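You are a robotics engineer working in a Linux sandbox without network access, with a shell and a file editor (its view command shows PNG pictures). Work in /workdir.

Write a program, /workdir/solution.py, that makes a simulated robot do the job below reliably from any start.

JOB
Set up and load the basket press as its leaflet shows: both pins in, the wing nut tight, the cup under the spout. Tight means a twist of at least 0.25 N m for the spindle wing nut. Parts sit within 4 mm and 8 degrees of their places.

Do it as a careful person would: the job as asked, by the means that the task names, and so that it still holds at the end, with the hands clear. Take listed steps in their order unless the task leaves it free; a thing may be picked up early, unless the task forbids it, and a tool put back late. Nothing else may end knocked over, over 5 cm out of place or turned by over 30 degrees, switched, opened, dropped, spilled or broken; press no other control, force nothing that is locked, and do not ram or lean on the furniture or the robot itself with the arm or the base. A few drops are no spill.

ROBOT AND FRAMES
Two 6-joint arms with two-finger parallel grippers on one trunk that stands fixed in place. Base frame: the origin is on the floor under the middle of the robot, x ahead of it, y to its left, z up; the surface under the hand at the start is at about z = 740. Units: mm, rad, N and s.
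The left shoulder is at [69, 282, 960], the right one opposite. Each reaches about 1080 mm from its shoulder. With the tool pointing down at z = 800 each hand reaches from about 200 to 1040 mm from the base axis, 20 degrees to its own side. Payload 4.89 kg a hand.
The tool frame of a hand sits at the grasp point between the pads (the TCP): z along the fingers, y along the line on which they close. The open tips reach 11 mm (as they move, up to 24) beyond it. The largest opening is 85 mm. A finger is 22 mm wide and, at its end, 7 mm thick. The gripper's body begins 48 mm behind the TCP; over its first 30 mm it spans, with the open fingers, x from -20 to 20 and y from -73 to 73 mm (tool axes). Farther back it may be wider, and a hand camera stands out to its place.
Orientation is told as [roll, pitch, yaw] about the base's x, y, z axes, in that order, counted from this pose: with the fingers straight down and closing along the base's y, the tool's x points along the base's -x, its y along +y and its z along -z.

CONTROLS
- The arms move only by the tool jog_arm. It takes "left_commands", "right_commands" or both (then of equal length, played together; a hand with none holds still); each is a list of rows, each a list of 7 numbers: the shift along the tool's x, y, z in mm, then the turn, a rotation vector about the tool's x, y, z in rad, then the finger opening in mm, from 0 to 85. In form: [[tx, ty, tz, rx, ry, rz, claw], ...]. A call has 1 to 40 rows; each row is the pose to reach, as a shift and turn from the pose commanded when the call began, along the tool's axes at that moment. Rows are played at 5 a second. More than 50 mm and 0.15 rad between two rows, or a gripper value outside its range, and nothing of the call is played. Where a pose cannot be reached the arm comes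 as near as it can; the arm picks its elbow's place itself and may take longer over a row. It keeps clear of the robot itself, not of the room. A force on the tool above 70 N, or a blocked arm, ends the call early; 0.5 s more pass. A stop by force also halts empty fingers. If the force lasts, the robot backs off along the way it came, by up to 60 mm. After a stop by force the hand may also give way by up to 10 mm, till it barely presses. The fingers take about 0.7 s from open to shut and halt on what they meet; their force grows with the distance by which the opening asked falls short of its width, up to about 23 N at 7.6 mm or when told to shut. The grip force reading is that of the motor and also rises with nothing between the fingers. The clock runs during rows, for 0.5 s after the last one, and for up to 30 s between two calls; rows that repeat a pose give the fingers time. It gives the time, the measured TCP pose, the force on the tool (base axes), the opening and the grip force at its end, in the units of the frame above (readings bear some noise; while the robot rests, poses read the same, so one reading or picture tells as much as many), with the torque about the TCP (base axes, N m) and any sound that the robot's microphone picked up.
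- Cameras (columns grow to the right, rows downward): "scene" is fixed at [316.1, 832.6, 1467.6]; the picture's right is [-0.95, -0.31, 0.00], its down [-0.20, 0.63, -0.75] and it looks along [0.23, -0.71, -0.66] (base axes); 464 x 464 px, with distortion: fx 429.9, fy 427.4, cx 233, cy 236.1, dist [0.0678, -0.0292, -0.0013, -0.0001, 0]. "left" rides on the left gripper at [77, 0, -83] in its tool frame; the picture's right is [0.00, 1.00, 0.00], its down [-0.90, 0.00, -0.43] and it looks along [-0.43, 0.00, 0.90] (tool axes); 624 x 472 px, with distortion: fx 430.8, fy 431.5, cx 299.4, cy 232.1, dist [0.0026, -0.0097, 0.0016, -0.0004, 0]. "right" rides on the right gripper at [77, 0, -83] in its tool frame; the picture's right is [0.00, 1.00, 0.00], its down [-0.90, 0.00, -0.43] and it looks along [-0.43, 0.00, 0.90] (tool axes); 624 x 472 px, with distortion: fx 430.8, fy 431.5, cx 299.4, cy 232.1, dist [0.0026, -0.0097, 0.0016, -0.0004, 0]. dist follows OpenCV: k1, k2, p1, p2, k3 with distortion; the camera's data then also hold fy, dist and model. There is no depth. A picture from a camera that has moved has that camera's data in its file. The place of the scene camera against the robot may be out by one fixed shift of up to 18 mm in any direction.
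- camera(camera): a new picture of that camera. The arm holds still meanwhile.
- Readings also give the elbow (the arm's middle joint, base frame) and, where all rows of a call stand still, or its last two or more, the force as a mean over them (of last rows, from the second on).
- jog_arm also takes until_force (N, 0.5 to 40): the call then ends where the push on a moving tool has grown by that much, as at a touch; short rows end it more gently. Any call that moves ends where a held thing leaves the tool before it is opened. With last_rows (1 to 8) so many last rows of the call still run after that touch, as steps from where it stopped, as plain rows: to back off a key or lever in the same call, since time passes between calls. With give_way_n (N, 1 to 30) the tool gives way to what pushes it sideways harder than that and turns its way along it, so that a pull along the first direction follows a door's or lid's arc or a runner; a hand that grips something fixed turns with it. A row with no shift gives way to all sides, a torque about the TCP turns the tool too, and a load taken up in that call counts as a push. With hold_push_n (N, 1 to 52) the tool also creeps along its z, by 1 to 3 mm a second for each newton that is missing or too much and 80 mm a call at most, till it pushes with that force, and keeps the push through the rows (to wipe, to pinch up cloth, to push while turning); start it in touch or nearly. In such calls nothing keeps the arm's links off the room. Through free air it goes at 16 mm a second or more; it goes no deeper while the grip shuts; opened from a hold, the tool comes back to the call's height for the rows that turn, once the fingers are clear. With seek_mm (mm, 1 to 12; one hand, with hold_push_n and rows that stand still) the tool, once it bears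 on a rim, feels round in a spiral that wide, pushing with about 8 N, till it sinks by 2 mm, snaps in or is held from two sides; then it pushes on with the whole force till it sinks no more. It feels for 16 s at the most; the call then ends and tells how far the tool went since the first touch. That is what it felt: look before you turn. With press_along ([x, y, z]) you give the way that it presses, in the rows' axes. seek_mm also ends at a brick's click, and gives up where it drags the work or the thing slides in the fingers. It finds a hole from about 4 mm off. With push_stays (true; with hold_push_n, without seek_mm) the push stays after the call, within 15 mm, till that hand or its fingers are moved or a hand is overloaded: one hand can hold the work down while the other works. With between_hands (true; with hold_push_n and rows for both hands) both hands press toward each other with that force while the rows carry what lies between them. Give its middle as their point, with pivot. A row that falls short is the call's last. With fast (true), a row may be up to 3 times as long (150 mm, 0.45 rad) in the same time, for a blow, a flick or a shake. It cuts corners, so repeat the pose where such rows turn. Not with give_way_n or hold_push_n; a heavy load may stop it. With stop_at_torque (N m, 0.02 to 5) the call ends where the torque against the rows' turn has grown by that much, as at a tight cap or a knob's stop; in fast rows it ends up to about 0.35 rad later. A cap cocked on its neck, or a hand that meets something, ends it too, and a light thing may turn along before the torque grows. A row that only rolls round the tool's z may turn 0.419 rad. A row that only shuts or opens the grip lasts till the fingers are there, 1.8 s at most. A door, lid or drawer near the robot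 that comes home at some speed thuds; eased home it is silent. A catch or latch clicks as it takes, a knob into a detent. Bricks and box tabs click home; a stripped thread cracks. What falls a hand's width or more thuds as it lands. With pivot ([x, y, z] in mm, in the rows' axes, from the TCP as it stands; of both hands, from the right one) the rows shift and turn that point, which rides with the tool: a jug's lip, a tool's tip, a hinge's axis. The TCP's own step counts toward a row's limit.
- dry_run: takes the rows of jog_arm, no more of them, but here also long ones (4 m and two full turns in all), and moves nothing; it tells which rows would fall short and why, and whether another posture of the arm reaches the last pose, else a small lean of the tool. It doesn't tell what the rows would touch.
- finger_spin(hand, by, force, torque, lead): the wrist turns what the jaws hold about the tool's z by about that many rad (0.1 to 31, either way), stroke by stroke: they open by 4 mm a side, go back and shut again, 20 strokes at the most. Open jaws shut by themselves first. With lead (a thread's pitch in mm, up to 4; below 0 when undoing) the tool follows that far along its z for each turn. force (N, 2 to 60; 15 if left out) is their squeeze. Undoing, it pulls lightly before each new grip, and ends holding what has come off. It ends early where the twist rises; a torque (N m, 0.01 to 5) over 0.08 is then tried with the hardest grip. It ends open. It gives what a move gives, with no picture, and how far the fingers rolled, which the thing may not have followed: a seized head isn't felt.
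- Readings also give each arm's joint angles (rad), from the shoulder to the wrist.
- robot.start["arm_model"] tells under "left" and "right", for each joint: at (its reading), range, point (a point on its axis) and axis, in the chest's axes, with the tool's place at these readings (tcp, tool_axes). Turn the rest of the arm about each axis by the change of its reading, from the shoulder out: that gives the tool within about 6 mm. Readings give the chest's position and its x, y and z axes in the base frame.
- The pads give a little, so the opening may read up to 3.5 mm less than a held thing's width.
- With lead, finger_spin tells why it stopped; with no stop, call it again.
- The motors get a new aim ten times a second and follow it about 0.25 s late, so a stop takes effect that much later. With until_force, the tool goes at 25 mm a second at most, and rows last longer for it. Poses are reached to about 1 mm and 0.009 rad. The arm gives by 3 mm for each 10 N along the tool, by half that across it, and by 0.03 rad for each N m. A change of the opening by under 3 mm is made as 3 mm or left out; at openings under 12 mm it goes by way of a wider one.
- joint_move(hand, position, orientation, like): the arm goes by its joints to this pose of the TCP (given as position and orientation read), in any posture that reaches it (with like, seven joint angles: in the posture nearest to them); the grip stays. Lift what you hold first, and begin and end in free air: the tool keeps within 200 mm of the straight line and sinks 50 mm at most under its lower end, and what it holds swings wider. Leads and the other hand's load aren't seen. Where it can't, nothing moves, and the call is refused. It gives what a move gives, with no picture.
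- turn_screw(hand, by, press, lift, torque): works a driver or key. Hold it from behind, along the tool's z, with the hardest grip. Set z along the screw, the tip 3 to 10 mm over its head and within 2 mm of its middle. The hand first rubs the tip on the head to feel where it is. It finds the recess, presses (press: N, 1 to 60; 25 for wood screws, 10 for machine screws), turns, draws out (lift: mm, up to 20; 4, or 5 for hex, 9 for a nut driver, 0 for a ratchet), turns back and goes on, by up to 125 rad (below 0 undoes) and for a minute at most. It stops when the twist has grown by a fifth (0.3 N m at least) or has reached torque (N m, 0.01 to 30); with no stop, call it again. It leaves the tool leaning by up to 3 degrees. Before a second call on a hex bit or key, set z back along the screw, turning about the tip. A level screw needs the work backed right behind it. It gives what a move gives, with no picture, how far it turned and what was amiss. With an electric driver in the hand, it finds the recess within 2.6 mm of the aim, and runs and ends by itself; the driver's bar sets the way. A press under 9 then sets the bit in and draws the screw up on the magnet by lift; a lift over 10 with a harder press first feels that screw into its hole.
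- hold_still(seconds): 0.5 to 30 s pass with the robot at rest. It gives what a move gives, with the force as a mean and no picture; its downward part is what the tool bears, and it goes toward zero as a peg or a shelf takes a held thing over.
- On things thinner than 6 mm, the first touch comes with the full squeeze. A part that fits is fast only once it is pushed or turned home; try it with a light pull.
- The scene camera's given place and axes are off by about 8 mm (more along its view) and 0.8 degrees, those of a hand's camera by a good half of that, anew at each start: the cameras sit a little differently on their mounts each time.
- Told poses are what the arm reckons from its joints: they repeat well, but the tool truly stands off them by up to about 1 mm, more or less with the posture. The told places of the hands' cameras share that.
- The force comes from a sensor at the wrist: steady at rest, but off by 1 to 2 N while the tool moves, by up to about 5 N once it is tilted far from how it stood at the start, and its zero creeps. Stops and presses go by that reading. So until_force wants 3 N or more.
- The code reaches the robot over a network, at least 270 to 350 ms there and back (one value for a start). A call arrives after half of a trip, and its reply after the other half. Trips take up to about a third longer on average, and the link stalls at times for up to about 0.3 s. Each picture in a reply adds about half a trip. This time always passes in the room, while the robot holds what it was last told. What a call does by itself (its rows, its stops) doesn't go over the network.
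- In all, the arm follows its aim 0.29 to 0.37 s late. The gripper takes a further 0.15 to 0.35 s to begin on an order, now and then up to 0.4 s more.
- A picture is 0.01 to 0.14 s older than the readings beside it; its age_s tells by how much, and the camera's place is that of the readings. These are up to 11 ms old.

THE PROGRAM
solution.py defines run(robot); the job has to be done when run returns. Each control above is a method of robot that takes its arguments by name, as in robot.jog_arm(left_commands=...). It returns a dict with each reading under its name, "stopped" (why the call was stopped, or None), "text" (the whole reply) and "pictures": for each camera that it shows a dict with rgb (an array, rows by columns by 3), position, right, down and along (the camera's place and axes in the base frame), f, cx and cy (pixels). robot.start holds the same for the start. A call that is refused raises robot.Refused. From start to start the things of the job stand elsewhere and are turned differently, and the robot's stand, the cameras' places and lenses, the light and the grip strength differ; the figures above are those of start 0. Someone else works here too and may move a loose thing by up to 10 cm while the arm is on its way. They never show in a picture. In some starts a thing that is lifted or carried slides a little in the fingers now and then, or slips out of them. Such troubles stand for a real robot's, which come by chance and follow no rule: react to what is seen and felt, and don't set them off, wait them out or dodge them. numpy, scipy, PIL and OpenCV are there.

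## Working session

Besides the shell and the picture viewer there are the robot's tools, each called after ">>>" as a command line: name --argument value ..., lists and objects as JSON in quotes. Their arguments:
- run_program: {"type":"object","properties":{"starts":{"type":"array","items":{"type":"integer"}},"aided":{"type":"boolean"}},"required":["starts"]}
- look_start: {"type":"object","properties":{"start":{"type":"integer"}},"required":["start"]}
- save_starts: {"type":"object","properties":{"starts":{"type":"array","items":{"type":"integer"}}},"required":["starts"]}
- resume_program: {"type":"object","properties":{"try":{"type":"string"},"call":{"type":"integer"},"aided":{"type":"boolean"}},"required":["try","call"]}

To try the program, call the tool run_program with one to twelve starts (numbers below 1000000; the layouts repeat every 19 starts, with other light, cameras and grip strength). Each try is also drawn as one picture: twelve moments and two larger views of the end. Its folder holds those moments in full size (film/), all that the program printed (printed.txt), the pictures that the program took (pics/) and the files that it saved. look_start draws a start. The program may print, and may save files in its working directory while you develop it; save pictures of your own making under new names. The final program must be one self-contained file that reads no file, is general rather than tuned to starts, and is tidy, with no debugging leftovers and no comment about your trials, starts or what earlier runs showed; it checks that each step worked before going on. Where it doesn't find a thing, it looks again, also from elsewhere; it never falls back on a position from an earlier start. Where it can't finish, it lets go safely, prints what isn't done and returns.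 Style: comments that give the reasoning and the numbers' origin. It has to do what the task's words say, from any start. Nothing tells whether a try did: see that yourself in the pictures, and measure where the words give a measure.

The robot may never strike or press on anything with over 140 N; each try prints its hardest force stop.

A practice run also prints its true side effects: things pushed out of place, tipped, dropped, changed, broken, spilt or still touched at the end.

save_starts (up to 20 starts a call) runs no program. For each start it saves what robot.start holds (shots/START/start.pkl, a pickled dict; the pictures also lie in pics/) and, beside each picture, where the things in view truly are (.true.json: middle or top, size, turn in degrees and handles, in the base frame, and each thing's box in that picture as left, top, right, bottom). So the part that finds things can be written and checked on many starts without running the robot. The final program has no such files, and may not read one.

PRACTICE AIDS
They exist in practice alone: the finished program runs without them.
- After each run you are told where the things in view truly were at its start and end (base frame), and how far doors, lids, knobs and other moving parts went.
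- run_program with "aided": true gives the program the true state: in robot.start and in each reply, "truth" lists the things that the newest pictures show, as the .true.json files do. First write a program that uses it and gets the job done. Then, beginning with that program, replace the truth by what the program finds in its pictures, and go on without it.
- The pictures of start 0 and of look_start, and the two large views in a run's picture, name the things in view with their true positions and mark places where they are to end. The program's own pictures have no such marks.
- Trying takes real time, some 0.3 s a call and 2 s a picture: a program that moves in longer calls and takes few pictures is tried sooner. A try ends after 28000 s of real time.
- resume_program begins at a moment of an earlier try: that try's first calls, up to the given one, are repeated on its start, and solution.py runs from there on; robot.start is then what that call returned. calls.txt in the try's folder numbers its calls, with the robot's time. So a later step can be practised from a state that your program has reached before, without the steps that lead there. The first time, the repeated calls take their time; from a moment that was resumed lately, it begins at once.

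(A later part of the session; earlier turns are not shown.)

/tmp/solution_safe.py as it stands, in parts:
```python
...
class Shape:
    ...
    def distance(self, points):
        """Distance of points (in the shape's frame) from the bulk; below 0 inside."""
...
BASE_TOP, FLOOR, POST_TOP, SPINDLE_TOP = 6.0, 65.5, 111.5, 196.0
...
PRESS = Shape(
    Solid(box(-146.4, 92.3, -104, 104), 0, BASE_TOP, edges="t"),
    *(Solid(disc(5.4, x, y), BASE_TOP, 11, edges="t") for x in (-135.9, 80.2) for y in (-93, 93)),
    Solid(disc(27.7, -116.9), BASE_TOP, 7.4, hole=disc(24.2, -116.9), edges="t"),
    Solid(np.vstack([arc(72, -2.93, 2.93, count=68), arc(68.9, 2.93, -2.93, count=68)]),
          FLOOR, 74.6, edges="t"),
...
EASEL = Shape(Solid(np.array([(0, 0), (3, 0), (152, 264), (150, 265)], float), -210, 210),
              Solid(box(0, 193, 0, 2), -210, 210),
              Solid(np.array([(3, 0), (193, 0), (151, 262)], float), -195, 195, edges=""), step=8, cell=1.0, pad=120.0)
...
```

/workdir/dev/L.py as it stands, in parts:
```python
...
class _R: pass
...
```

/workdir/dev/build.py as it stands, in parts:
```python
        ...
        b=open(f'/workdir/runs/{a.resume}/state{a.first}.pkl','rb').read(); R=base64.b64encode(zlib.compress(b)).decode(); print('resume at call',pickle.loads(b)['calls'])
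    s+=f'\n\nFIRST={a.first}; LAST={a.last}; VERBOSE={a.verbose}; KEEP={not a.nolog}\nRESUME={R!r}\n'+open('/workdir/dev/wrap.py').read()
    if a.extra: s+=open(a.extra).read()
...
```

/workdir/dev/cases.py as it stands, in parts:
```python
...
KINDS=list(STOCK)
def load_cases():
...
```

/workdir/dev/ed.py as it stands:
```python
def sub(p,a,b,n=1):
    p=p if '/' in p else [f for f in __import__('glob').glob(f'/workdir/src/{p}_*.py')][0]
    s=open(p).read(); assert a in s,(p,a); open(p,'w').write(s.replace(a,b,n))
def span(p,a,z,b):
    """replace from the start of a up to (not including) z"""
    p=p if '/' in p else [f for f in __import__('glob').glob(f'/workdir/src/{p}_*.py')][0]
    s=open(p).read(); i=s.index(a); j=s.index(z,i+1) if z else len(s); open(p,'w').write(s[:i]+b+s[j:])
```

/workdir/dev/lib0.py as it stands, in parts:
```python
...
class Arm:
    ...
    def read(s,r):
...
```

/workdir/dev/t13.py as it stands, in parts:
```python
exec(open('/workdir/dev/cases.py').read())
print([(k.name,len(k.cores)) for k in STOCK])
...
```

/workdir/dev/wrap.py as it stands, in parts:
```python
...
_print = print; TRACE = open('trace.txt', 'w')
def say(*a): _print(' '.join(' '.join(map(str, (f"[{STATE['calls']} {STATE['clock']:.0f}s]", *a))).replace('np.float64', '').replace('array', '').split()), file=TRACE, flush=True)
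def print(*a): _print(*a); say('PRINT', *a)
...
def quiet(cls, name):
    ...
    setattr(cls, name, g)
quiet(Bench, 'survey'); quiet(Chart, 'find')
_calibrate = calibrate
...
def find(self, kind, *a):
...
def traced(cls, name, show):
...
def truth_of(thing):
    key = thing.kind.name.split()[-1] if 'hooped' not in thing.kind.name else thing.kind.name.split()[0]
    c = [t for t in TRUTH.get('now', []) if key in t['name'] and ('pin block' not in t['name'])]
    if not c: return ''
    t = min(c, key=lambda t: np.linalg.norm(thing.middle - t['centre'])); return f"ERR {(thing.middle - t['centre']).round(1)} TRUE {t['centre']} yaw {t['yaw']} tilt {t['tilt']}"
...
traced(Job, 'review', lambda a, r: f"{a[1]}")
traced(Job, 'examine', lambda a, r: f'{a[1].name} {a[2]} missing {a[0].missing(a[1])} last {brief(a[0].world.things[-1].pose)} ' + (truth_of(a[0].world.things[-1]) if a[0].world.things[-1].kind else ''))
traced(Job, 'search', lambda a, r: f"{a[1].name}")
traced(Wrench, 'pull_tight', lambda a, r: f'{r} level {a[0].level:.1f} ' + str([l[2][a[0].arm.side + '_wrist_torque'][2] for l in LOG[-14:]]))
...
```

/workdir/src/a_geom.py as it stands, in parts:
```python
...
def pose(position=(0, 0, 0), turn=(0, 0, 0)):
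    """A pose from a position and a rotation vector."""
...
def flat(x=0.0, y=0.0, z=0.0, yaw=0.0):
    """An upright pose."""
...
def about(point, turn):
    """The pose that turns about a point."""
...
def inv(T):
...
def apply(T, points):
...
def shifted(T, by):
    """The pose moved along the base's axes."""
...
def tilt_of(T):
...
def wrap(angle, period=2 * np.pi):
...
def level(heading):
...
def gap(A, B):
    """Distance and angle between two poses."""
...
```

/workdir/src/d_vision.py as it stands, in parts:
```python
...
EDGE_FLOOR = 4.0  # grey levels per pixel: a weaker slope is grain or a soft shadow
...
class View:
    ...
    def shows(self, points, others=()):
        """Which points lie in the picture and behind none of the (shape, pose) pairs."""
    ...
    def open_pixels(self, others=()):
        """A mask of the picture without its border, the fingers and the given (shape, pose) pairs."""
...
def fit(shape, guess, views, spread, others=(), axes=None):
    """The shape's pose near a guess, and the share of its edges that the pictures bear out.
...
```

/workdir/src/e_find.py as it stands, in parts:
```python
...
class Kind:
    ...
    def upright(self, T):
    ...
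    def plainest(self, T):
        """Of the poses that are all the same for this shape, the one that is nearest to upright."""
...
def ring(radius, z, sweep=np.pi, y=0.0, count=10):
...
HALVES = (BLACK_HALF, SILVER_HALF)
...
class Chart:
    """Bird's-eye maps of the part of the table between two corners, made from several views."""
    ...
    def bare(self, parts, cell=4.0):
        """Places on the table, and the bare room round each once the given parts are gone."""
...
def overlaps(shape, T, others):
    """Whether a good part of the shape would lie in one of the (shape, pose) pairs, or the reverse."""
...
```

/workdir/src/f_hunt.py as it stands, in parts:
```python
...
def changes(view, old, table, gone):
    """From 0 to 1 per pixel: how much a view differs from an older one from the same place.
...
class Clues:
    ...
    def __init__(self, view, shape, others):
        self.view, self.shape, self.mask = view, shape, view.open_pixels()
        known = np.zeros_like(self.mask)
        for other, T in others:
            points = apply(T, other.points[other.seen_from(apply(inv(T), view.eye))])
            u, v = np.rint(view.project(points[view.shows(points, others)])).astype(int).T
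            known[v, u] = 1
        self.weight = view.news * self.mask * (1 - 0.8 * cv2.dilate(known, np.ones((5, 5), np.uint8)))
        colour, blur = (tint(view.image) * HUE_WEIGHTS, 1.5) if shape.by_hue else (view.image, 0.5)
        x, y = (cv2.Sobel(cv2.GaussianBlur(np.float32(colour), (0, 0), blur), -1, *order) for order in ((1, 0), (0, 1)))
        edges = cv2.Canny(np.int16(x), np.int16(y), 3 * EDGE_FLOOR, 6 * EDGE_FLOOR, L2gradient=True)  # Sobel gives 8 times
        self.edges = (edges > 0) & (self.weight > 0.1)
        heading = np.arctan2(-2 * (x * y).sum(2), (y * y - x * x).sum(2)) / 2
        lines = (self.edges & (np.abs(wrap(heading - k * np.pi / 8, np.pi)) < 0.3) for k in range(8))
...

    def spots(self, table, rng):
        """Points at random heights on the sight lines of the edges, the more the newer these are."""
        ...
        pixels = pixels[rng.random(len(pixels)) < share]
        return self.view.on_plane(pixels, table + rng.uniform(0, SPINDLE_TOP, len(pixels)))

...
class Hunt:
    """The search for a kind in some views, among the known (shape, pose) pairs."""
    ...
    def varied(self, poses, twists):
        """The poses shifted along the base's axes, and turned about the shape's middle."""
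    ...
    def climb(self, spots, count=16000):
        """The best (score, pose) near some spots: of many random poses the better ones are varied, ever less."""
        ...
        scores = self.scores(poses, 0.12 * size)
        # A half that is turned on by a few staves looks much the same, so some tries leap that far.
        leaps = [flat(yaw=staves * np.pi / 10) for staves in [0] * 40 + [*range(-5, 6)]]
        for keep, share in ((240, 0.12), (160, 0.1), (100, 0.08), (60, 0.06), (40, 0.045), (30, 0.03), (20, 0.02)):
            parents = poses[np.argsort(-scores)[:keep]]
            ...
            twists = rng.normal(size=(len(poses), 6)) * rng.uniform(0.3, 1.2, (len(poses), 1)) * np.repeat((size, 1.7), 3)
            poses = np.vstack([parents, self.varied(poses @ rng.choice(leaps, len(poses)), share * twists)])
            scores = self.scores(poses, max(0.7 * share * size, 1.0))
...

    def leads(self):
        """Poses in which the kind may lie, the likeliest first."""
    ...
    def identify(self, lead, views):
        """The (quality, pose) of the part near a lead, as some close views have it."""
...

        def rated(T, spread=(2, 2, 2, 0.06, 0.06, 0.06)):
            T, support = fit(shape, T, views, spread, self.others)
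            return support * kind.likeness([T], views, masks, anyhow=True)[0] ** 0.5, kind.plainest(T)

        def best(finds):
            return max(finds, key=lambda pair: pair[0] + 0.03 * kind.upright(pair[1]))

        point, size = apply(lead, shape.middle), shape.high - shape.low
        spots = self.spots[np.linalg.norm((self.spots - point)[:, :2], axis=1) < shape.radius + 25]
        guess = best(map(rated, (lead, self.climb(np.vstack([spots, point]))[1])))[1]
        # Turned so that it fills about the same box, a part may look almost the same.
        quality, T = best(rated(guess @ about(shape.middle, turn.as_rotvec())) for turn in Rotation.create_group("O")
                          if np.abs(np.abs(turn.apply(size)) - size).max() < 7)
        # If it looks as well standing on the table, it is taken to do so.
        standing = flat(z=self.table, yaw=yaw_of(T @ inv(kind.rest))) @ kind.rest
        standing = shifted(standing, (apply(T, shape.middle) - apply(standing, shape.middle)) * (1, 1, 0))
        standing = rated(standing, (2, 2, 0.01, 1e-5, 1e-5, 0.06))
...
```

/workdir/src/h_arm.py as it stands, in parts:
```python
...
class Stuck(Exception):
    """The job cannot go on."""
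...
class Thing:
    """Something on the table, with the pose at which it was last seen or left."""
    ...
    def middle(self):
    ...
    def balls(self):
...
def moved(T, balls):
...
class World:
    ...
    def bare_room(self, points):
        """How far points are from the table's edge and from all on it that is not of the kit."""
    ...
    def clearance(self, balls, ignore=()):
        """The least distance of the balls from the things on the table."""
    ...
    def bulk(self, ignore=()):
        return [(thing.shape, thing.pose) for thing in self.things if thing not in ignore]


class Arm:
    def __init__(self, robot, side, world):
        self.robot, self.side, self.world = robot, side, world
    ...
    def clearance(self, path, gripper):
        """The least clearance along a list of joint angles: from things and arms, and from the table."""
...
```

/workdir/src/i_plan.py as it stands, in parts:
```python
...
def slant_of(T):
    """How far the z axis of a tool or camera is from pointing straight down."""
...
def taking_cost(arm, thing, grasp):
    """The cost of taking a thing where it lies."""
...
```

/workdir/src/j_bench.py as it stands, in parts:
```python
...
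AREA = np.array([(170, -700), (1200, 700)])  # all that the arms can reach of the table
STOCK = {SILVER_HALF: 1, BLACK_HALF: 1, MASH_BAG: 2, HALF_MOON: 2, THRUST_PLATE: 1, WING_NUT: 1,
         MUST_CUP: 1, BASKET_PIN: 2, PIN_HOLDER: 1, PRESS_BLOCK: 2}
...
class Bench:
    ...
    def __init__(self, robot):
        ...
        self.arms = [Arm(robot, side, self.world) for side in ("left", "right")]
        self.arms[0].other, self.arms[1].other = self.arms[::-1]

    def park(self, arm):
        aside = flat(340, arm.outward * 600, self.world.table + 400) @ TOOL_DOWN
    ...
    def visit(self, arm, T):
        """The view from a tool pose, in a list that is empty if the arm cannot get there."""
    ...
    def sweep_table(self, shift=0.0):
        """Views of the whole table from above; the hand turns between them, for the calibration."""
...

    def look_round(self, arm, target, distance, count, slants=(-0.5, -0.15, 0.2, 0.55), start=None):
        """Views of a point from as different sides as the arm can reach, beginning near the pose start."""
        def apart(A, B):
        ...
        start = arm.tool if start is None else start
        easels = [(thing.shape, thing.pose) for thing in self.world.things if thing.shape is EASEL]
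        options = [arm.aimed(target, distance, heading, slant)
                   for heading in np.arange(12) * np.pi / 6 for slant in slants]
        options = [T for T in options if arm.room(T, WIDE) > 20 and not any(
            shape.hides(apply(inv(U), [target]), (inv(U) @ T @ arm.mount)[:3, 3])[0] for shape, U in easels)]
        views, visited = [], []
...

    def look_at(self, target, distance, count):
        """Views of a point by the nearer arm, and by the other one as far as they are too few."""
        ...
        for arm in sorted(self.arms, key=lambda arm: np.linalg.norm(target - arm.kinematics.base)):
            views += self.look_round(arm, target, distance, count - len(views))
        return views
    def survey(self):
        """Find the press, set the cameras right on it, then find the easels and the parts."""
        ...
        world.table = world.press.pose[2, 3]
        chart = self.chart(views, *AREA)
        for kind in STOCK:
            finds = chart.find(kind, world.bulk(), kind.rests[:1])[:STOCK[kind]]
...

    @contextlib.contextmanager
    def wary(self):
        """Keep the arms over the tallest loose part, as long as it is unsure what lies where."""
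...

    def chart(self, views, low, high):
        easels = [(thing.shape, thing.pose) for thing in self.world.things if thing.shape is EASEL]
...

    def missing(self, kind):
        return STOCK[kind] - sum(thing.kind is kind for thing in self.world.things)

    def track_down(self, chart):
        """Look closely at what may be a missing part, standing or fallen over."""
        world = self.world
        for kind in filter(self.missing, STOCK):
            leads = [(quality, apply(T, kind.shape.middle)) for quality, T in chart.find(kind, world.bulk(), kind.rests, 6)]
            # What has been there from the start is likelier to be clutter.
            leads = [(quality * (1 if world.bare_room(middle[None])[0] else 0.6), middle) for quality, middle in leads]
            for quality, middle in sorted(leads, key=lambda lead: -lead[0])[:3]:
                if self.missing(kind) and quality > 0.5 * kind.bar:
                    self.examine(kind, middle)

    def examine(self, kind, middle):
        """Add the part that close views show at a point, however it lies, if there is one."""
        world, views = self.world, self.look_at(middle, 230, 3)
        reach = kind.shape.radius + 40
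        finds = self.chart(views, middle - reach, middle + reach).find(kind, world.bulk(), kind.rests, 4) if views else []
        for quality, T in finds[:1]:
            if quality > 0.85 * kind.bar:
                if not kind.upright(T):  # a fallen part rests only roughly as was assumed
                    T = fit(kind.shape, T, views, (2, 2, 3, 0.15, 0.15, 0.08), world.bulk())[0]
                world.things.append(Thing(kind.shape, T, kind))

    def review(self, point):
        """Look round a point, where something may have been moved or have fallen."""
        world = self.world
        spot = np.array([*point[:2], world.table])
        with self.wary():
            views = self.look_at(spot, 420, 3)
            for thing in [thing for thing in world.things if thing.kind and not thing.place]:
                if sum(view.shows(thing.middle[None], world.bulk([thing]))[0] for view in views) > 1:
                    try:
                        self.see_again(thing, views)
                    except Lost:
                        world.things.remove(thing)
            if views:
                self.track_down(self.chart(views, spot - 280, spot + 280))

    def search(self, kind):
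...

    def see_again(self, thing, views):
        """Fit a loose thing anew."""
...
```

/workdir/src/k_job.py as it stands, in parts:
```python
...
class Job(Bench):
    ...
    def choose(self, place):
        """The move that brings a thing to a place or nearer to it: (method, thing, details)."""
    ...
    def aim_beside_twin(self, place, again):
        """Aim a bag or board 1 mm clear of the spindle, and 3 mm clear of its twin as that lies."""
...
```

View /workdir/view/a.png

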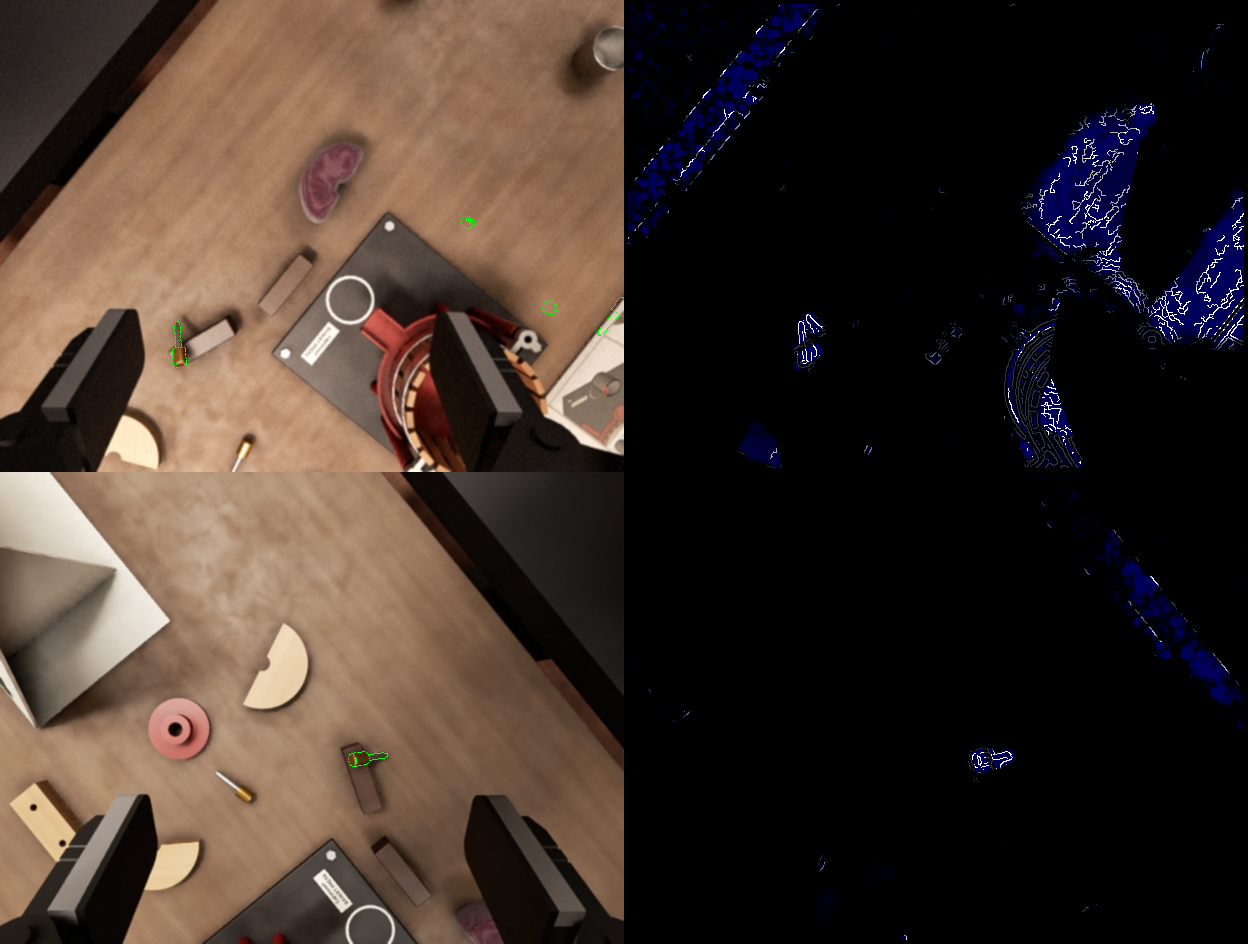

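```bash
cd /workdir && cat > /tmp/e.py <<'EOF'
exec(open('/workdir/dev/ed.py').read())
sub('f','''        edges = cv2.Canny(np.int16(x), np.int16(y), 3 * EDGE_FLOOR, 6 * EDGE_FLOOR, L2gradient=True)  # Sobel gives 8 times
''','''        floor = 8 * EDGE_FLOOR  # Sobel gives eight times the slope
        edges = cv2.Canny(np.int16(x), np.int16(y), 0.5 * floor, 1.5 * floor, L2gradient=True)
''')
sub('f','table + rng.uniform(0, SPINDLE_TOP, len(pixels)))','table + rng.exponential(45, len(pixels)))')
span('f','''        def rated(T, spread''','''        # Turned so that''','''        def rated(T, spread=(2, 2, 2, 0.06, 0.06, 0.06)):
            T, support = fit(shape, T, views, spread, self.others)
            likeness = kind.likeness([T], views, masks, anyhow=True)[0]
            return support * likeness ** 0.5 * (not overlaps(shape, T, self.others)), kind.plainest(T)

        def best(finds):
            return max(finds, key=lambda pair: pair[0] + 0.03 * kind.upright(pair[1]))

        point, size = apply(lead, shape.middle), shape.high - shape.low
        near = self.spots[np.linalg.norm((self.spots - point)[:, :2], axis=1) < shape.radius + 25]
        quality, T = rated(lead)
        for spots in (np.vstack([near, point]), [point]) * 2:
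            quality, T = best([(quality, T), rated(self.climb(spots)[1])])
            if quality > kind.bar:
                break
''')
sub('f','rated(guess @ about(','rated(T @ about(')
sub('f','''        quality, T = best(rated(T @ about(shape.middle, turn.as_rotvec())) for turn in Rotation.create_group("O")
                          if np.abs(np.abs(turn.apply(size)) - size).max() < 7)''','''        quality, T = best([rated(T @ about(shape.middle, turn.as_rotvec())) for turn in Rotation.create_group("O")
                           if np.abs(np.abs(turn.apply(size)) - size).max() < 7])''')
EOF
python /tmp/e.py; export OMP_NUM_THREADS=1 OPENBLAS_NUM_THREADS=1; python dev/t13.py e > /tmp/o1 2>&1 & python dev/t13.py o > /tmp/o2 2>&1; wait; cat /tmp/o1 /tmp/o2 | sed 's/np.float64//g' | sort -n | grep -v "^\["
```

```text
0  half-moon board 1 leads [5, 247, 187] q 0.70 bar 0.39 err [ 0.1  0.4 -0.5] tilt 0 0 1.6 2.3
1  cup 1 leads [9, 459, 442] q 0.41 bar 0.39 err [-1.   0.1 -1.7] tilt 88 89 1.6 3.2
2  pin 4 leads [2, 303] q 0.43 bar 0.39 err [-0.3 -0.7  0.2] tilt 90 90 5.9 4.0
3  wing nut 4 leads [1, 360, 315] q 0.54 bar 0.39 err [ 0.2  0.6 -0.3] tilt 0 0 5.4 3.9
4  half-moon board 4 leads [2, 331, 325] q 0.76 bar 0.39 err [-0.1 -0.5 -0.4] tilt 0 180 5.2 3.7
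5  thrust plate 4 leads [1, 357] q 0.48 bar 0.39 err [ 0.  -0.4  0. ] tilt 0 0 5.4 4.1
6  cup 1 leads [4, 127] q 0.56 bar 0.39 err [0. 0. 0.] tilt 0 0 1.5 3.1
7  half-moon board 4 leads [1, 137] q 0.65 bar 0.39 err [-0.1  0.3  0.3] tilt 0 180 5.6 3.8
8  mash bag 4 leads [1, 16, 30] q 0.60 bar 0.15 err [ 0.6 -0.1  1.3] tilt 18 19 6.6 4.7
9  press block 4 leads [1, 100, 525] q 0.58 bar 0.39 err [ 1.5  0.6 -1. ] tilt 1 0 5.1 4.2
10  wing nut 4 leads [1, 362, 46] q 0.35 bar 0.39 err [ 0.5 -0.  -0.8] tilt 69 69 5.3 12.0
11  press block 2 leads [1, 410, 437] q 0.60 bar 0.39 err [ 0.8 -0.3 -1.3] tilt 0 180 2.7 2.8
12  cup 4 leads [1, 171, 250] q 0.50 bar 0.39 err [ 0.4 -0.3  0.1] tilt 87 87 5.0 4.6
13  half-moon board 2 leads [2, 35, 564] q 0.55 bar 0.39 err [ 0.7 -0.1 -1. ] tilt 37 38 2.7 2.7
14  black-hooped half 4 leads [0, 137, 27] q 0.46 bar 0.30 err [ 1.   0.  -0.7] tilt 65 65 8.2 6.0
15  pin 2 leads [13] q 0.50 bar 0.39 err [-0.2  0.7 -1. ] tilt 89 90 1.9 2.9
16  press block 4 leads [548, 372, 496] q 0.57 bar 0.39 err [ 1.3  0.6 -0.8] tilt 11 12 4.8 3.7
17  pin 2 leads [484, 3, 267] q 0.32 bar 0.39 err [-0.  -0.3 -0.7] tilt 55 56 2.6 8.6
18  press block 3 leads [2, 365, 581] q 0.64 bar 0.39 err [-0.  -0.5  0.7] tilt 13 15 3.5 3.3
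19  half-moon board 3 leads [1, 329, 232] q 0.66 bar 0.39 err [ 0.  -1.1  0. ] tilt 0 0 3.9 3.1
20  cup 3 leads [12, 470, 88] q 0.54 bar 0.39 err [-0.2 -0.3 -0.5] tilt 88 87 4.1 4.3
21  wing nut 1 leads [256, 300, 22] q 0.41 bar 0.39 err [1.1 0.1 0.2] tilt 90 90 1.3 2.5
22  half-moon board 3 leads [3, 346, 490] q 0.67 bar 0.39 err [ 0.7  0.4 -0.5] tilt 0 0 3.8 3.3
23  mash bag 4 leads [1, 17, 28] q 0.52 bar 0.15 err [0.8 0.9 0.2] tilt 89 90 5.9 4.0
24  black-hooped half 3 leads [29, 88, 136] q 0.30 bar 0.30 err [16.5 15.  18.1] tilt 131 49 4.9 7.9
25  press block 4 leads [2, 391, 125] q 0.52 bar 0.39 err [-0.1  0.1 -0. ] tilt 89 90 4.9 4.0
26  half-moon board 1 leads [27, 73, 154] q 0.76 bar 0.39 err [-0.3 -0.2 -0.5] tilt 0 0 1.3 2.3
27  thrust plate 3 leads [1, 153, 190] q 0.62 bar 0.39 err [-0.8 -0.  -0.1] tilt 4 4 3.8 3.6
28  press block 4 leads [316, 1, 325] q 0.49 bar 0.39 err [-0.3  0.4 -0.8] tilt 0 180 4.8 3.7
29  black-hooped half 4 leads [2, 144, 57] q 0.45 bar 0.30 err [ 0.2 -0.5 -0. ] tilt 90 90 8.1 5.9
30  half-moon board 4 leads [1, 541, 406] q 0.80 bar 0.39 err [ 0.1  0.3 -0.8] tilt 0 180 5.1 4.1
31  thrust plate 4 leads [1, 465, 568] q 0.63 bar 0.39 err [ 0.7 -0.2 -0.6] tilt 18 18 4.9 3.8
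32  press block 2 leads [34, 376, 368] q 0.66 bar 0.39 err [ 0.4 -0.1 -0.4] tilt 88 90 2.6 2.7
33  half-moon board 4 leads [1, 216, 430] q 0.79 bar 0.39 err [-0.5 -0.   0.4] tilt 0 0 5.2 3.4
```

```bash
cd /workdir && cat > /tmp/e.py <<'EOF'
exec(open('/workdir/dev/ed.py').read())
span('f','''        # A half that is turned on by a few staves''','''        for keep, share in''','')
sub('f','self.varied(poses @ rng.choice(leaps, len(poses)), share * twists)','self.varied(poses, share * twists)')
span('f','''        # Turned so that''','''        # If it looks as well''','''        # A part may look almost the same when it is turned so as to fill the same box, or on by a few staves.
        twins = [T @ about(shape.middle, turn.as_rotvec()) @ flat(yaw=staves * np.pi / 10)
                 for turn in Rotation.create_group("O") if np.abs(np.abs(turn.apply(size)) - size).max() < 7
                 for staves in (range(-3, 4) if kind in HALVES else [0])]
        quality, T = best(map(rated, twins))
''')
sub('j','''        self.arms[0].other, self.arms[1].other = self.arms[::-1]
''','''        self.arms[0].other, self.arms[1].other = self.arms[::-1]
        self.old_views, self.old_poses = [], {}  # the survey's views, and where they show each part
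''')
sub('j','''slants=(-0.5, -0.15, 0.2, 0.55), start=None):
        """Views of a point from as different sides as the arm can reach, beginning near the pose start."""''','''slants=(-0.5, -0.15, 0.2, 0.55), start=None, screens=()):
        """Views of a point from as different sides as the arm can reach, beginning near the pose start.

        They look past the easels, and past the (shape, pose) pairs in screens.
        """''')
sub('j','''        easels = [(thing.shape, thing.pose) for thing in self.world.things if thing.shape is EASEL]
        options = [arm''','''        screens = [*screens, *self.world.easels()]
        options = [arm''')
sub('j','for shape, U in easels)]','for shape, U in screens)]')
sub('j','def look_at(self, target, distance, count):','def look_at(self, target, distance, count, screens=()):')
sub('j','self.look_round(arm, target, distance, count - len(views))','self.look_round(arm, target, distance, count - len(views), screens=screens)')
span('j','''        chart = self.chart(views, *AREA)
        for kind in STOCK''','''    @contextlib.contextmanager''','''        chart = Chart(views, *AREA, world.table, world.easels())
        for kind in STOCK:
            finds = chart.find(kind, world.bulk(), kind.rests[:1])[:STOCK[kind]]
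            world.things += [Thing(kind.shape, T, kind) for quality, T in finds if quality > kind.bar]
        world.floor_plan = chart.bare([thing for thing in world.things if thing.kind])
        with self.wary():
            self.track_down(views)
        self.old_views, self.old_poses = views, {thing: thing.pose for thing in world.things if thing.kind}

''')
span('j','''    def chart(self, views''','''    def see_again(''','''    def missing(self, kind):
        return STOCK[kind] - sum(thing.kind is kind for thing in self.world.things)

    def examine(self, kind, lead, views, bar):
        """Add the part that close views show near a pose, however it lies, if there is one."""
        world, point = self.world, apply(lead, kind.shape.middle)
        if close := self.look_at(point, 200 + kind.shape.radius, 3, world.bulk()):
            views = [view for view in views if view.shows(point[None], world.easels())[0]][:5]
            quality, T = Hunt(kind, views + close, world.table, world.bulk()).identify(lead, close)
            if quality > bar:
                world.things.append(Thing(kind.shape, T, kind))

    def track_down(self, views):
        """Look closely at what has the outline of a missing part that lies on the table."""
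        world = self.world
        chart = Chart(views, *AREA, world.table, world.easels())
        for kind in filter(self.missing, STOCK):
            for quality, T in chart.find(kind, world.bulk(), kind.rests, 6)[:3]:
                if self.missing(kind) and quality > 0.5 * kind.bar:
                    self.examine(kind, T, [], 0.9 * kind.bar)

    def revisit(self, olds):
        """Take some of the survey's views again; returns pairs of the new and the old one."""
        return [(view, old) for old in sorted(olds, key=self.old_views.index) for arm in self.arms if arm.lens is old.lens
                for view in self.visit(arm, old.pose @ inv(arm.mount @ arm.lens.offset))]

    def take_stock(self, pairs):
        """See whether the loose things are still there, and look closely at what is new since the survey."""
        world, views = self.world, [view for view, old in pairs]
        for thing in [thing for thing in world.things if thing.kind and not thing.place]:
            if sum(view.shows(thing.middle[None], world.bulk([thing]))[0] for view in views) > 1:
                try:
                    self.see_again(thing, views)
                except Lost:
                    world.things.remove(thing)
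        gone = [(thing.shape, T) for thing, T in self.old_poses.items()
                if thing not in world.things or gap(thing.pose, T)[0] > 5]
        for view, old in pairs:
            view.news = changes(view, old, world.table, gone)
        for kind in filter(self.missing, STOCK):
            for lead in itertools.islice(Hunt(kind, views, world.table, world.bulk()).leads(), 4):
                self.examine(kind, lead, views, 0.75 * kind.bar)  # what is new is hardly a look-alike
                if not self.missing(kind):
                    break

    def review(self, point):
        """Look round a point, where something may have been moved or have fallen, and if need be everywhere."""
        round_it = np.vstack([ring(radius, self.world.table) for radius in (40, 150)]) + point * (1, 1, 0)
        olds = sorted(self.old_views, key=lambda old: -old.shows(round_it, self.world.easels()).sum())
        pairs = []
        with self.wary():
            for some in (olds[:5], olds[5:]):
                pairs += self.revisit(some)
                self.take_stock(pairs)
                if not any(map(self.missing, STOCK)):
                    return
            if pairs:
                self.track_down([view for view, old in pairs])

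    def search(self, kind):
        """Look over the whole table from new places for a loose part of a kind."""
        for shift in (60, -50):
            with self.wary():
                if views := self.sweep_table(shift):
                    self.track_down(views)
            if any(thing.kind is kind and not thing.place for thing in self.world.things):
                return
        raise Stuck(f"a {kind.name} was not found")

''')
sub('h','''        return [(thing.shape, thing.pose) for thing in self.things if thing not in ignore]
''','''        return [(thing.shape, thing.pose) for thing in self.things if thing not in ignore]

    def easels(self):
        return [(shape, T) for shape, T in self.bulk() if shape is EASEL]
''')
sub('/workdir/dev/wrap.py',"""f'{a[1].name} {a[2]} missing""","""f'{a[1].name} {apply(a[2], a[1].shape.middle)} missing""")
sub('/workdir/dev/wrap.py',"quiet(Bench, 'survey');","quiet(Bench, 'survey'); quiet(Hunt, 'identify');")
sub('/workdir/dev/wrap.py',"traced(Job, 'search'","traced(Hunt, 'identify', lambda a, r: f'{a[0].kind.name} q {r[0]:.2f} {apply(r[1], a[0].kind.shape.middle)} tilt {np.degrees(tilt_of(r[1])):.0f}')\ntraced(Hunt, 'climb', lambda a, r: f'{a[0].kind.name} {len(a[0].views)}v {len(a[1])} spots score {r[0]:.2f} {apply(r[1], a[0].kind.shape.middle)}')\ntraced(Job, 'search'")
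sub('/workdir/dev/wrap.py',"""if key in t['name'] and ('pin block' not in t['name'])]""","""if key in t['name'].replace('-', ' ').split() and ('pin block' not in t['name'])]""")
EOF
python /tmp/e.py; export OMP_NUM_THREADS=1 OPENBLAS_NUM_THREADS=1; python dev/t13.py 14 24 29 | grep -v "^\["
cat > /tmp/a6.py <<'EOF'
exec(open('/workdir/dev/cases.py').read())
# false "Lost" on far views: support of things that are where they are thought to be
import collections; R=collections.defaultdict(list)
for n,c in enumerate(load_cases()):
    views=[new for old,new in c['P']]; bulk=[(t.shape,t.pose) for t in c['things'] if t.margin<10]
    for t in c['things']:
        if not t.kind or t.margin>10 or t.middle[2]>800: continue
        if not any(np.linalg.norm(t.middle-a['centre'])<3 for a in c['all']): continue
        o=[b for b in bulk if b[1] is not t.pose]
        if sum(v.shows(t.middle[None],o)[0] for v in views)>1:
            T,s=fit(t.shape,t.pose,views,(3,3,.1,1e-5,1e-5,.08),o); R[t.kind.name].append((round(s*t.kind.likeness([T],views,[v.open_pixels() for v in views])[0]**.15,2),n))
for k,v in R.items(): print(k,len(v),str(sorted(v)[:5]).replace('np.float64',''),np.median([a for a,b in v]))
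EOF
python /tmp/a6.py
```

```text
14  black-hooped half 4 leads [3, 114, 4] q 0.46 bar 0.30 err [ 1.   0.  -0.7] tilt 65 65 7.2 14.9
24  black-hooped half 3 leads [29, 67, 153] q 0.41 bar 0.30 err [ 0.9  0.5 -0.7] tilt 48 49 4.2 20.1
29  black-hooped half 4 leads [1, 158, 68] q 0.45 bar 0.30 err [ 0.2 -0.5 -0. ] tilt 90 90 6.4 15.1
mash bag 24 [((0.2), 28), ((0.2), 29), ((0.34), 3), ((0.36), 2), ((0.36), 3)] 0.415
half-moon board 14 [((0.68), 10), ((0.7), 12), ((0.7), 22), ((0.72), 3), ((0.73), 2)] 0.78
wing nut 1 [((0.62), 2)] 0.62
pin 6 [((0.39), 28), ((0.58), 25), ((0.59), 27), ((0.61), 29), ((0.62), 2)] 0.6
pin block 8 [((0.69), 7), ((0.7), 2), ((0.71), 5), ((0.71), 10), ((0.72), 33)] 0.715
press block 8 [((0.23), 5), ((0.66), 17), ((0.67), 25), ((0.69), 10), ((0.69), 27)] 0.69
cup 5 [((0.56), 22), ((0.58), 11), ((0.6), 4), ((0.65), 15), ((0.69), 32)] 0.6
silver-hooped half 6 [((0.6), 9), ((0.7), 25), ((0.71), 29), ((0.74), 16), ((0.78), 31)] 0.725
black-hooped half 8 [((0.54), 9), ((0.55), 11), ((0.64), 25), ((0.68), 16), ((0.73), 30)] 0.7050000000000001
```

```bash
cd /workdir && cat dev/t12.py dev/t10.py; cat dev/x_drop.py
```

```text
_s=open("/workdir/dev/t11.py").read(); exec(_s[:_s.rindex("if __na"+"me__")])
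def real_job(run,k):
    S=pickle.load(open(f'/workdir/runs/{run}/state{k}.pkl','rb')); s,L=pickle.load(open(f'/workdir/runs/{run}/log.pkl','rb'))
    r=_R(); r.start=s; job=Job(r); kinds=list(STOCK); w=job.world; w.table=S['table']; w.unseen=0; w.things=[]
    for kk,T,m,p in S['things']:
        t=Thing(PRESS if kk=='P' else EASEL if kk=='E' else kinds[kk].shape,T,None if isinstance(kk,str) else kinds[kk],m)
        if p is not None: t.place=job.places[p]; job.places[p].thing=t; t.place.done=True
        w.things.append(t)
    w.press=w.things[0]; w.floor_plan=S['plan']
    for a,(l,mount) in zip(job.arms,S['lens']): vars(a.lens).update(l); a.mount=mount
    return job
def plan_picture(w,out='/workdir/view/a.png'):
    places,room=w.floor_plan; im=np.repeat(np.clip(room*3+80*(room>0),0,255).astype(np.uint8)[...,None],3,2)
    for t in w.things:
        c=(apply(t.pose,t.shape.points)[:,:2]-places[0,0,:2])/(places[1,1,:2]-places[0,0,:2])
        c=c[(c>=0).all(1)&(c<np.array(room.shape)-1).all(1)].astype(int); im[c[:,0],c[:,1]]=(0,0,255) if t.kind else (255,0,0)
    cv2.imwrite(out,np.ascontiguousarray(im[::-1,::-1]))
from_t9=open("/workdir/dev/t9.py").read(); exec(from_t9[:from_t9.rindex("if __na"+"me__")])
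def make_job(n):
    w,arms=make(n); j=Job.__new__(Job); j.world,j.arms,j.places=w,arms,leaflet()
    f=f'/workdir/dev/surv/floor{n}.pkl'
    if not os.path.exists(f):
        views,lens,truth,P=calibrated_survey(n); views=[v for v in views if v.lens is not lens['scene']]; learn_wood(views,740)
        pickle.dump(j.chart(views,*AREA).bare([t for t in w.things if t.kind]),open(f,'wb'))
    w.floor_plan=pickle.load(open(f,'rb')); return j
if __name__=='__main__':
  for n in map(int,sys.argv[1:]):
    j=make_job(n); P=j.world.press.pose; line=f'{n}:'; t0=time.time()
    for pl in j.places:
        line+=f" {pl.name.split()[-1][:3]}:"
        if pl.drop: j.aim_beside_twin(pl,False)
        for k in range(4):
            t1=time.time()
            try: m,t,d=j.choose(pl)
            except Trouble: t=[t for t in j.world.things if t.kind is pl.kind and not t.place][-1]; line+=f'STUCK{t.middle.round()}'; T=P@pl.pose; break
            if time.time()-t1>10: line+=f'[{time.time()-t1:.0f}s]'
            if m==j.drag: line+=f'{d[0].side[0]}drag{d[2].round()}>'; t.pose=shifted(t.pose,d[2]); continue
            arm,g,T=d[:3]
            line+=f"{arm.side[0]}{taking_cost(arm,t,g):.1f}/{np.degrees(slant_of(t.pose@g.tool)):.0f}"
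            if m==j.bring: break
            t.pose=T; line+='>'
        t.place=pl; t.pose=T; pl.thing=t
    print(line,round(time.time()-t0),flush=True)

_real_fill = Job.fill
RNG = []
def x_fill(job, place):
    k = job.places.index(place); w = job.world; L, R = job.arms
    if not RNG: RNG.append(np.random.default_rng(int(abs(L.lens.offset[0, 3]) * 1e5)))
    rng = RNG[0]; loaded = w.press.pose[1, 3] > 80
    if k == 0:
        try:
            job.park(L); R.travel(flat(760, -150, 1050) @ TOOL_DOWN, WIDE)
            e, f = R.kinematics.chain(R.joints)[:2]
            for T in (L.aimed((e + 3 * f) / 4, 480, -1.3, 1.0), L.aimed((e + 3 * f) / 4, 520, -1.0, 0.7)):
                try: L.travel(T, WIDE); L.look(); say('ARMPIC')
                except Trouble as t: say('no armpic', t)
            job.park(L)
            for rows in ([[0, 0, 10, 0, 0, 0, 85]], [[-200, 0, 0, 0, 0, 0, 85], [-600, 0, 0, 0, 0, 0, 85]], [[0, 0, 0, 1.3, 0, 0, 85]], [[0, 0, 0, -1.3, 0, 0, 85]]):
                r = R.robot.r.dry_run(right_commands=rows); STATE['calls'] += 1; LOG.append(('camera0', {}, {})); say('DRY', r)
        except Trouble as t: say('x', t)
        # drag test
        try:
            b = min((t for t in w.things if t.kind is HALF_MOON), key=lambda t: -t.middle[0])
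            top = apply(b.pose, (24, 0, 14))
            opts = [(a.room(shifted(T, 3 * UP), 0) + a.room(shifted(T, (-30, 0, 3)), 0), a, T) for a in job.arms for h in (-0.6, -0.3, 0, 0.3, 0.6) for f in (0, np.pi)
                    for T in [flat(*top, h) @ TOOL_DOWN @ pose(turn=(0, -0.85, 0)) @ pose((-11, 0, -24.7)) @ flat(yaw=f)] if (T[0, 2] > 0)] or \
                   [(a.room(shifted(T, 3 * UP), 0) + a.room(shifted(T, (-30, 0, 3)), 0), a, T) for a in job.arms for h in (-0.6, -0.3, 0, 0.3, 0.6) for f in (0, np.pi)
                    for T in [flat(*top, h) @ TOOL_DOWN @ pose(turn=(0, 0.85, 0)) @ pose((11, 0, -24.7)) @ flat(yaw=f)]]
            c, a, T = max(opts, key=lambda o: o[0]); say('DRAG', c, a.side, b.middle, brief(T), T[:3, 2])
            job.park(a.other); a.travel(shifted(T, 50 * UP), 0); a.look(); say(truth_of(b))
            say(a.line(shifted(T, -5 * UP), step=4, until_force=4), a.tool[:3, 3] - T[:3, 3], a.force)
            a.send(steps(a.aim, shifted(a.aim, (-30, 0, 0)), 5), hold_push_n=6, press_along=a.downward()); say(a.tool[:3, 3] - T[:3, 3], a.force)
            a.rise(5, 15, 30, 50); a.look(); say('DRAGGED', truth_of(b)); job.review(b.middle)
        except Trouble as t: say('x', t)
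    if loaded and k < 2: return _real_fill(job, place)
    if k in (3, 7): return
    try:
        loose = [t for t in w.things if t.kind is place.kind and not t.place and not hasattr(t, 'dropped')]
        c, arm, g, thing = min(((g.cost + taking_cost(a, t, g), a, g, t) for t in loose for a in job.arms for g in GRASPS[place.kind][:36]), key=lambda o: o[0])
        job.take(arm, thing, g)
        spots = job.free_spots(thing)
        for _ in range(60):
            p = w.press.pose[:3, 3] + np.r_[rng.uniform(-150, 60), rng.uniform(-130, 130), 0] if rng.random() < 0.3 else spots[rng.integers(len(spots))][:3, 3]
            P = pose(p + rng.uniform(130, 260) * UP, level(rng.uniform(0, 7)) * rng.uniform(0.5, 2.2)) @ flat(yaw=rng.uniform(0, 7)) @ pose(-thing.shape.middle)
            T = P @ inv(arm.hold)
            if arm.room(T, WIDE, [thing]) > 20 and slant_of(T) < 1.5 and abs(T[2, 1]) < 0.6 and w.clearance(moved(P, thing.balls()), [thing]) > 20: break
        arm.travel(T); arm.held = None; arm.grip(WIDE); arm.send([arm.aim] * 5)
        w.things.remove(thing); w.unseen = 82
        pickle.dump(dump_state(job), open(f'drop{k}.pkl', 'wb'))
        views = job.look_at(np.array([*p[:2], w.table]), 400, 3); w.unseen = 0
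        thing.pose = pose(p); key = thing.kind.name.split()[-1] if 'hooped' not in thing.kind.name else thing.kind.name.split()[0]
        c = [t for l in LOG[-8:] for t in l[2].get('truth') or [] if key in t['name'] and 'pin block' not in t['name']]
        t = min(c, key=lambda t: np.linalg.norm(p - t['centre'])) if c else None
        say('DROP', k, thing.kind.name, p, t and (t['centre'], t['yaw'], t['tilt']))
        if t: thing.pose = pose(np.array(t['centre']) - thing.shape.middle); thing.dropped = True; thing.margin = 15; w.things.append(thing)
    except (Trouble, ValueError) as t:
        say('x', t)
        for a in job.arms:
            if a.held: a.held = None; a.grip(WIDE)
Job.fill = x_fill
```

```bash
cd /workdir && sed -i 's/j.chart(views,\*AREA)/Chart(views,*AREA,740,w.easels())/' dev/t10.py && cat > dev/t14.py <<'EOF'
# planning for the recorded drop cases
exec(open('/workdir/dev/cases.py').read())
F='/workdir/dev/found.pkl'
def found():
    if os.path.exists(F): return pickle.load(open(F,'rb'))
    out=[]; plans={}
    for n,c in enumerate(load_cases()):
        K=c['K']; bulk=[(t.shape,t.pose) for t in c['things'] if t.margin<10]
        q,T=Hunt(K,c['C'],c['table'],bulk).identify(pose(c['mid']-K.shape.middle),c['C'])
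        if c['run'] not in plans:
            plans[c['run']]=Chart(c['survey'],*AREA,c['table'],[b for b in bulk if b[0] is EASEL]).bare([Thing(KINDS[k].shape,U) for k,U,i in c['first']])
            start=pickle.load(open(f"/workdir/runs/{c['run']}/log.pkl",'rb'))[0]
        out.append(dict(n=n,kind=KINDS.index(K),T=T,q=q,state=c['state'],plan=plans[c['run']],start=start,err=np.linalg.norm(apply(T,K.shape.middle)-c['mid'])))
    pickle.dump(out,open(F,'wb')); return out
def job_of(f):
    S=f['state']; r=_R(); r.start=f['start']; job=Job(r); w=job.world; w.table=S['table']; w.unseen=0; w.things=[]
    for kk,T,m,p in S['things']:
        if m>10: continue
        t=Thing(PRESS if kk=='P' else EASEL if kk=='E' else KINDS[kk].shape,T,None if isinstance(kk,str) else KINDS[kk],m)
        if p is not None: t.place=job.places[p]; job.places[p].thing=t; t.place.done=True
        w.things.append(t)
    w.press=w.things[0]; w.floor_plan=f['plan']
    for a,(l,mount) in zip(job.arms,S['lens']): vars(a.lens).update(l); a.mount=mount
    return job
def plan_line(job,K,T):
    w=job.world; pl=next(p for p in job.places if p.kind is K)
    for t in w.things:
        if t.kind is K: t.kind=None
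    t=Thing(K.shape,T,K); w.things.append(t); line=''
    if pl.drop: job.aim_beside_twin(pl,False)
    for k in range(4):
        try: m,t,d=job.choose(pl)
        except Trouble: return line+'STUCK'
        line+=f'{m.__name__} '
        if m==job.drag: line+=f'{d[2].round()} > '; t.pose=shifted(t.pose,d[2]); continue
        line+=f'{d[0].side[0]} w{d[1].width} c{d[1].cost+taking_cost(d[0],t,d[1]):.1f} lean {np.degrees(slant_of(t.pose@d[1].tool)):.0f} '
        if m!=job.move_over: return line
        t.pose=d[2]; line+='> '
    return line
if __name__=='__main__':
    args=sys.argv[1:]; part=None
    if args and args[0] in('e','o'): part=int(args.pop(0)=='o')
    for f in found():
        if args and str(f['n']) not in args or part is not None and f['n']%2!=part: continue
        t0=time.time(); K=KINDS[f['kind']]
        print(f['n'],K.name,'err %.1f'%f['err'],apply(f['T'],K.shape.middle).round(),'tilt',round(np.degrees(tilt_of(f['T']))),plan_line(job_of(f),K,f['T']),'(%.0fs)'%(time.time()-t0),flush=True)
EOF
export OMP_NUM_THREADS=1 OPENBLAS_NUM_THREADS=1; python dev/t14.py 0 && (python dev/t14.py e > /tmp/o1 2>&1 & python dev/t14.py o > /tmp/o2 2>&1; wait; cat /tmp/o1 /tmp/o2 | sort -n)
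```

```text
0 half-moon board err 0.5 [366.  -7. 747.] tilt 0 bring l w48 c2.0 lean 0  (0s)
0 half-moon board err 0.5 [366.  -7. 747.] tilt 0 bring l w48 c2.0 lean 0  (0s)
1 cup err 2.0 [192. 153. 761.] tilt 88 bring r w47 c1.0 lean 52  (0s)
2 pin err 0.8 [ 615. -168.  747.] tilt 90 move_over r w5.8 c0.8 lean 0 > bring r w14 c0.9 lean 20  (6s)
3 wing nut err 0.7 [515. 246. 752.] tilt 0 bring l w28.4 c0.4 lean 0  (0s)
4 half-moon board err 0.7 [902. 360. 747.] tilt 0 bring l w48 c0.7 lean 12  (0s)
5 thrust plate err 0.4 [ 870. -235.  777.] tilt 0 bring r w32 c1.1 lean 0  (1s)
6 cup err 0.1 [ 630. -171.  761.] tilt 0 bring r w47 c0.2 lean 12  (3s)
7 half-moon board err 0.4 [585. -85. 747.] tilt 0 bring l w48 c0.7 lean 12  (0s)
8 mash bag err 1.4 [667. 174. 773.] tilt 18 bring l w46 c0.6 lean 21  (1s)
9 press block err 1.9 [615. 290. 752.] tilt 1 move_over l w21.4 c1.2 lean 24 > bring l w73.4 c0.2 lean 0  (1s)
10 wing nut err 1.0 [584.  -7. 756.] tilt 69 move_over r w59.2 c1.6 lean 29 > bring l w28.4 c0.4 lean 0  (6s)
11 press block err 1.6 [596. 523. 752.] tilt 0 bring l w73.4 c0.2 lean 0  (0s)
12 cup err 0.5 [ 826. -121.  763.] tilt 87 move_over r w47 c1.2 lean 39 > bring l w47 c0.1 lean 0  (24s)
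13 half-moon board err 1.2 [628. 541. 760.] tilt 37 STUCK (0s)
14 black-hooped half err 1.2 [783. -22. 785.] tilt 65 bring r w7.5 c1.8 lean 45  (0s)
15 pin err 1.5 [669. 520. 746.] tilt 88 bring l w14 c1.8 lean 18  (0s)
16 press block err 1.7 [687. 175. 759.] tilt 11 bring l w73.4 c1.5 lean 21  (0s)
17 pin err 0.7 [399. -44. 767.] tilt 55 bring r w14 c0.8 lean 1  (1s)
18 press block err 0.7 [547. 626. 764.] tilt 13 bring l w73.4 c0.3 lean 21  (0s)
19 half-moon board err 1.1 [401. -63. 747.] tilt 0 bring l w48 c0.7 lean 12  (1s)
20 cup err 0.6 [ 675. -170.  763.] tilt 88 pass_over l w44 c1.3 lean 30  (2s)
21 wing nut err 1.1 [ 730. -166.  753.] tilt 90 pass_over r w22 c0.7 lean 0  (1s)
22 half-moon board err 0.9 [636. 268. 746.] tilt 0 bring l w48 c0.7 lean 12  (0s)
23 mash bag err 1.2 [ 464. -141.  764.] tilt 89 pass_over l w52.0 c0.5 lean 1  (2s)
24 black-hooped half err 20.8 [ 774. -128.  803.] tilt 131 pass_over l w7.5 c1.2 lean 23  (2s)
25 press block err 0.2 [604. 169. 751.] tilt 88 pass_over l w73.4 c7.3 lean 12  (1s)
26 half-moon board err 0.6 [406. 136. 799.] tilt 0 bring r w48 c0.8 lean 12  (1s)
27 thrust plate err 0.8 [530. -87. 761.] tilt 4 bring l w32 c1.1 lean 4  (2s)
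28 press block err 0.9 [505.  62. 760.] tilt 0 bring l w73.4 c0.2 lean 0  (0s)
29 black-hooped half err 0.5 [412.  64. 774.] tilt 90 move_over r w7.5 c3.9 lean 54 > bring r w7.5 c1.3 lean 36  (7s)
30 half-moon board err 0.8 [544. 391. 746.] tilt 0 bring l w48 c0.8 lean 12  (0s)
31 thrust plate err 1.0 [596. 423. 760.] tilt 18 bring l w32 c1.1 lean 18  (1s)
32 press block err 0.6 [587. 521. 751.] tilt 88 pass_over l w73.4 c0.4 lean 0  (1s)
33 half-moon board err 0.6 [495. -66. 747.] tilt 0 bring l w48 c0.7 lean 12  (1s)
```

```bash
cd /workdir && cat > dev/t15.py <<'EOF'
# planning for parts that have come to rest against something
_s=open("/workdir/dev/t14.py").read(); exec(_s[:_s.rindex("if __na"+"me__")])
def real_job(run,k):
    S=pickle.load(open(f'/workdir/runs/{run}/state{k}.pkl','rb'))
    s=pickle.load(open('/workdir/shots/0/start.pkl','rb')); s.update(S['start'])
    return job_of(dict(state=S,start=s,plan=S['plan']))
RUNS=sorted(os.path.basename(os.path.dirname(f)) for f in glob.glob('/workdir/runs/026_*/state8.pkl'))
def case(seed):
    rng=np.random.default_rng(seed); k=rng.choice([2,2,2,2,4,6,8,8,10,11,12,12,0]); 
    while not os.path.exists(f'/workdir/runs/{(run:=rng.choice(RUNS))}/state{k}.pkl'): pass
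    job=real_job(run,k); w=job.world; K=job.places[k].kind
    t=next(t for t in w.things if t.kind is K and not t.place); w.things.remove(t); balls=t.balls()
    for _ in range(1000):
        rest=K.rests[0 if rng.random()<.6 else rng.integers(len(K.rests))].pose
        p=t.middle+(w.press.middle-t.middle)*rng.random()+rng.normal(size=3)*50
        T=flat(p[0],p[1],w.table,rng.uniform(0,7))@rest; way=level(rng.uniform(0,7))
        if w.clearance(moved(T,balls))<5: continue
        for _ in range(60):
            c=w.clearance(moved(T,balls))
            if c<.6: break
            T=shifted(T,way*min(c,5))
        if c<.6 and w.bare_room(apply(T,K.shape.middle)[None])[0]>=0 and T[0,3]>220:
            near=min(w.things,key=lambda o:o.shape.distance(apply(inv(o.pose)@T,balls[:,:3])).min())
            return job,K,T,f"{run} {K.name} at {apply(T,K.shape.middle).round()} {'up' if K.upright(T) else 'fallen'} by {near.kind.name if near.kind else 'easel' if near.shape is EASEL else 'press'}"
if __name__=='__main__':
    for seed in eval(sys.argv[1]):
        t0=time.time(); job,K,T,text=case(seed); print(seed,text,':',plan_line(job,K,T),'(%.0fs)'%(time.time()-t0),flush=True)
EOF
export OMP_NUM_THREADS=1 OPENBLAS_NUM_THREADS=1; (timeout 550 python dev/t15.py "range(0,100,2)" > /tmp/o1 2>&1 & timeout 550 python dev/t15.py "range(1,100,2)" > /tmp/o2 2>&1; wait; cat /tmp/o1 /tmp/o2 | sort -n > /tmp/o3; wc -l /tmp/o3; grep -c ": bring" /tmp/o3;  grep -c ": move_over" /tmp/o3; grep -c ": pass_over" /tmp/o3; grep "STUCK\|drag\|Error" /tmp/o3)
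```

```text
100 /tmp/o3
60
23
14
9 026_start98 half-moon board at [752. -15. 765.] fallen by easel : STUCK (2s)
19 026_start106 press block at [ 846. -261.  753.] up by pin block : drag [35. 20.  0.] > bring r w21.4 c1.1 lean 12  (3s)
37 026_start97 pin at [818. 339. 764.] fallen by easel : STUCK (1s)
```

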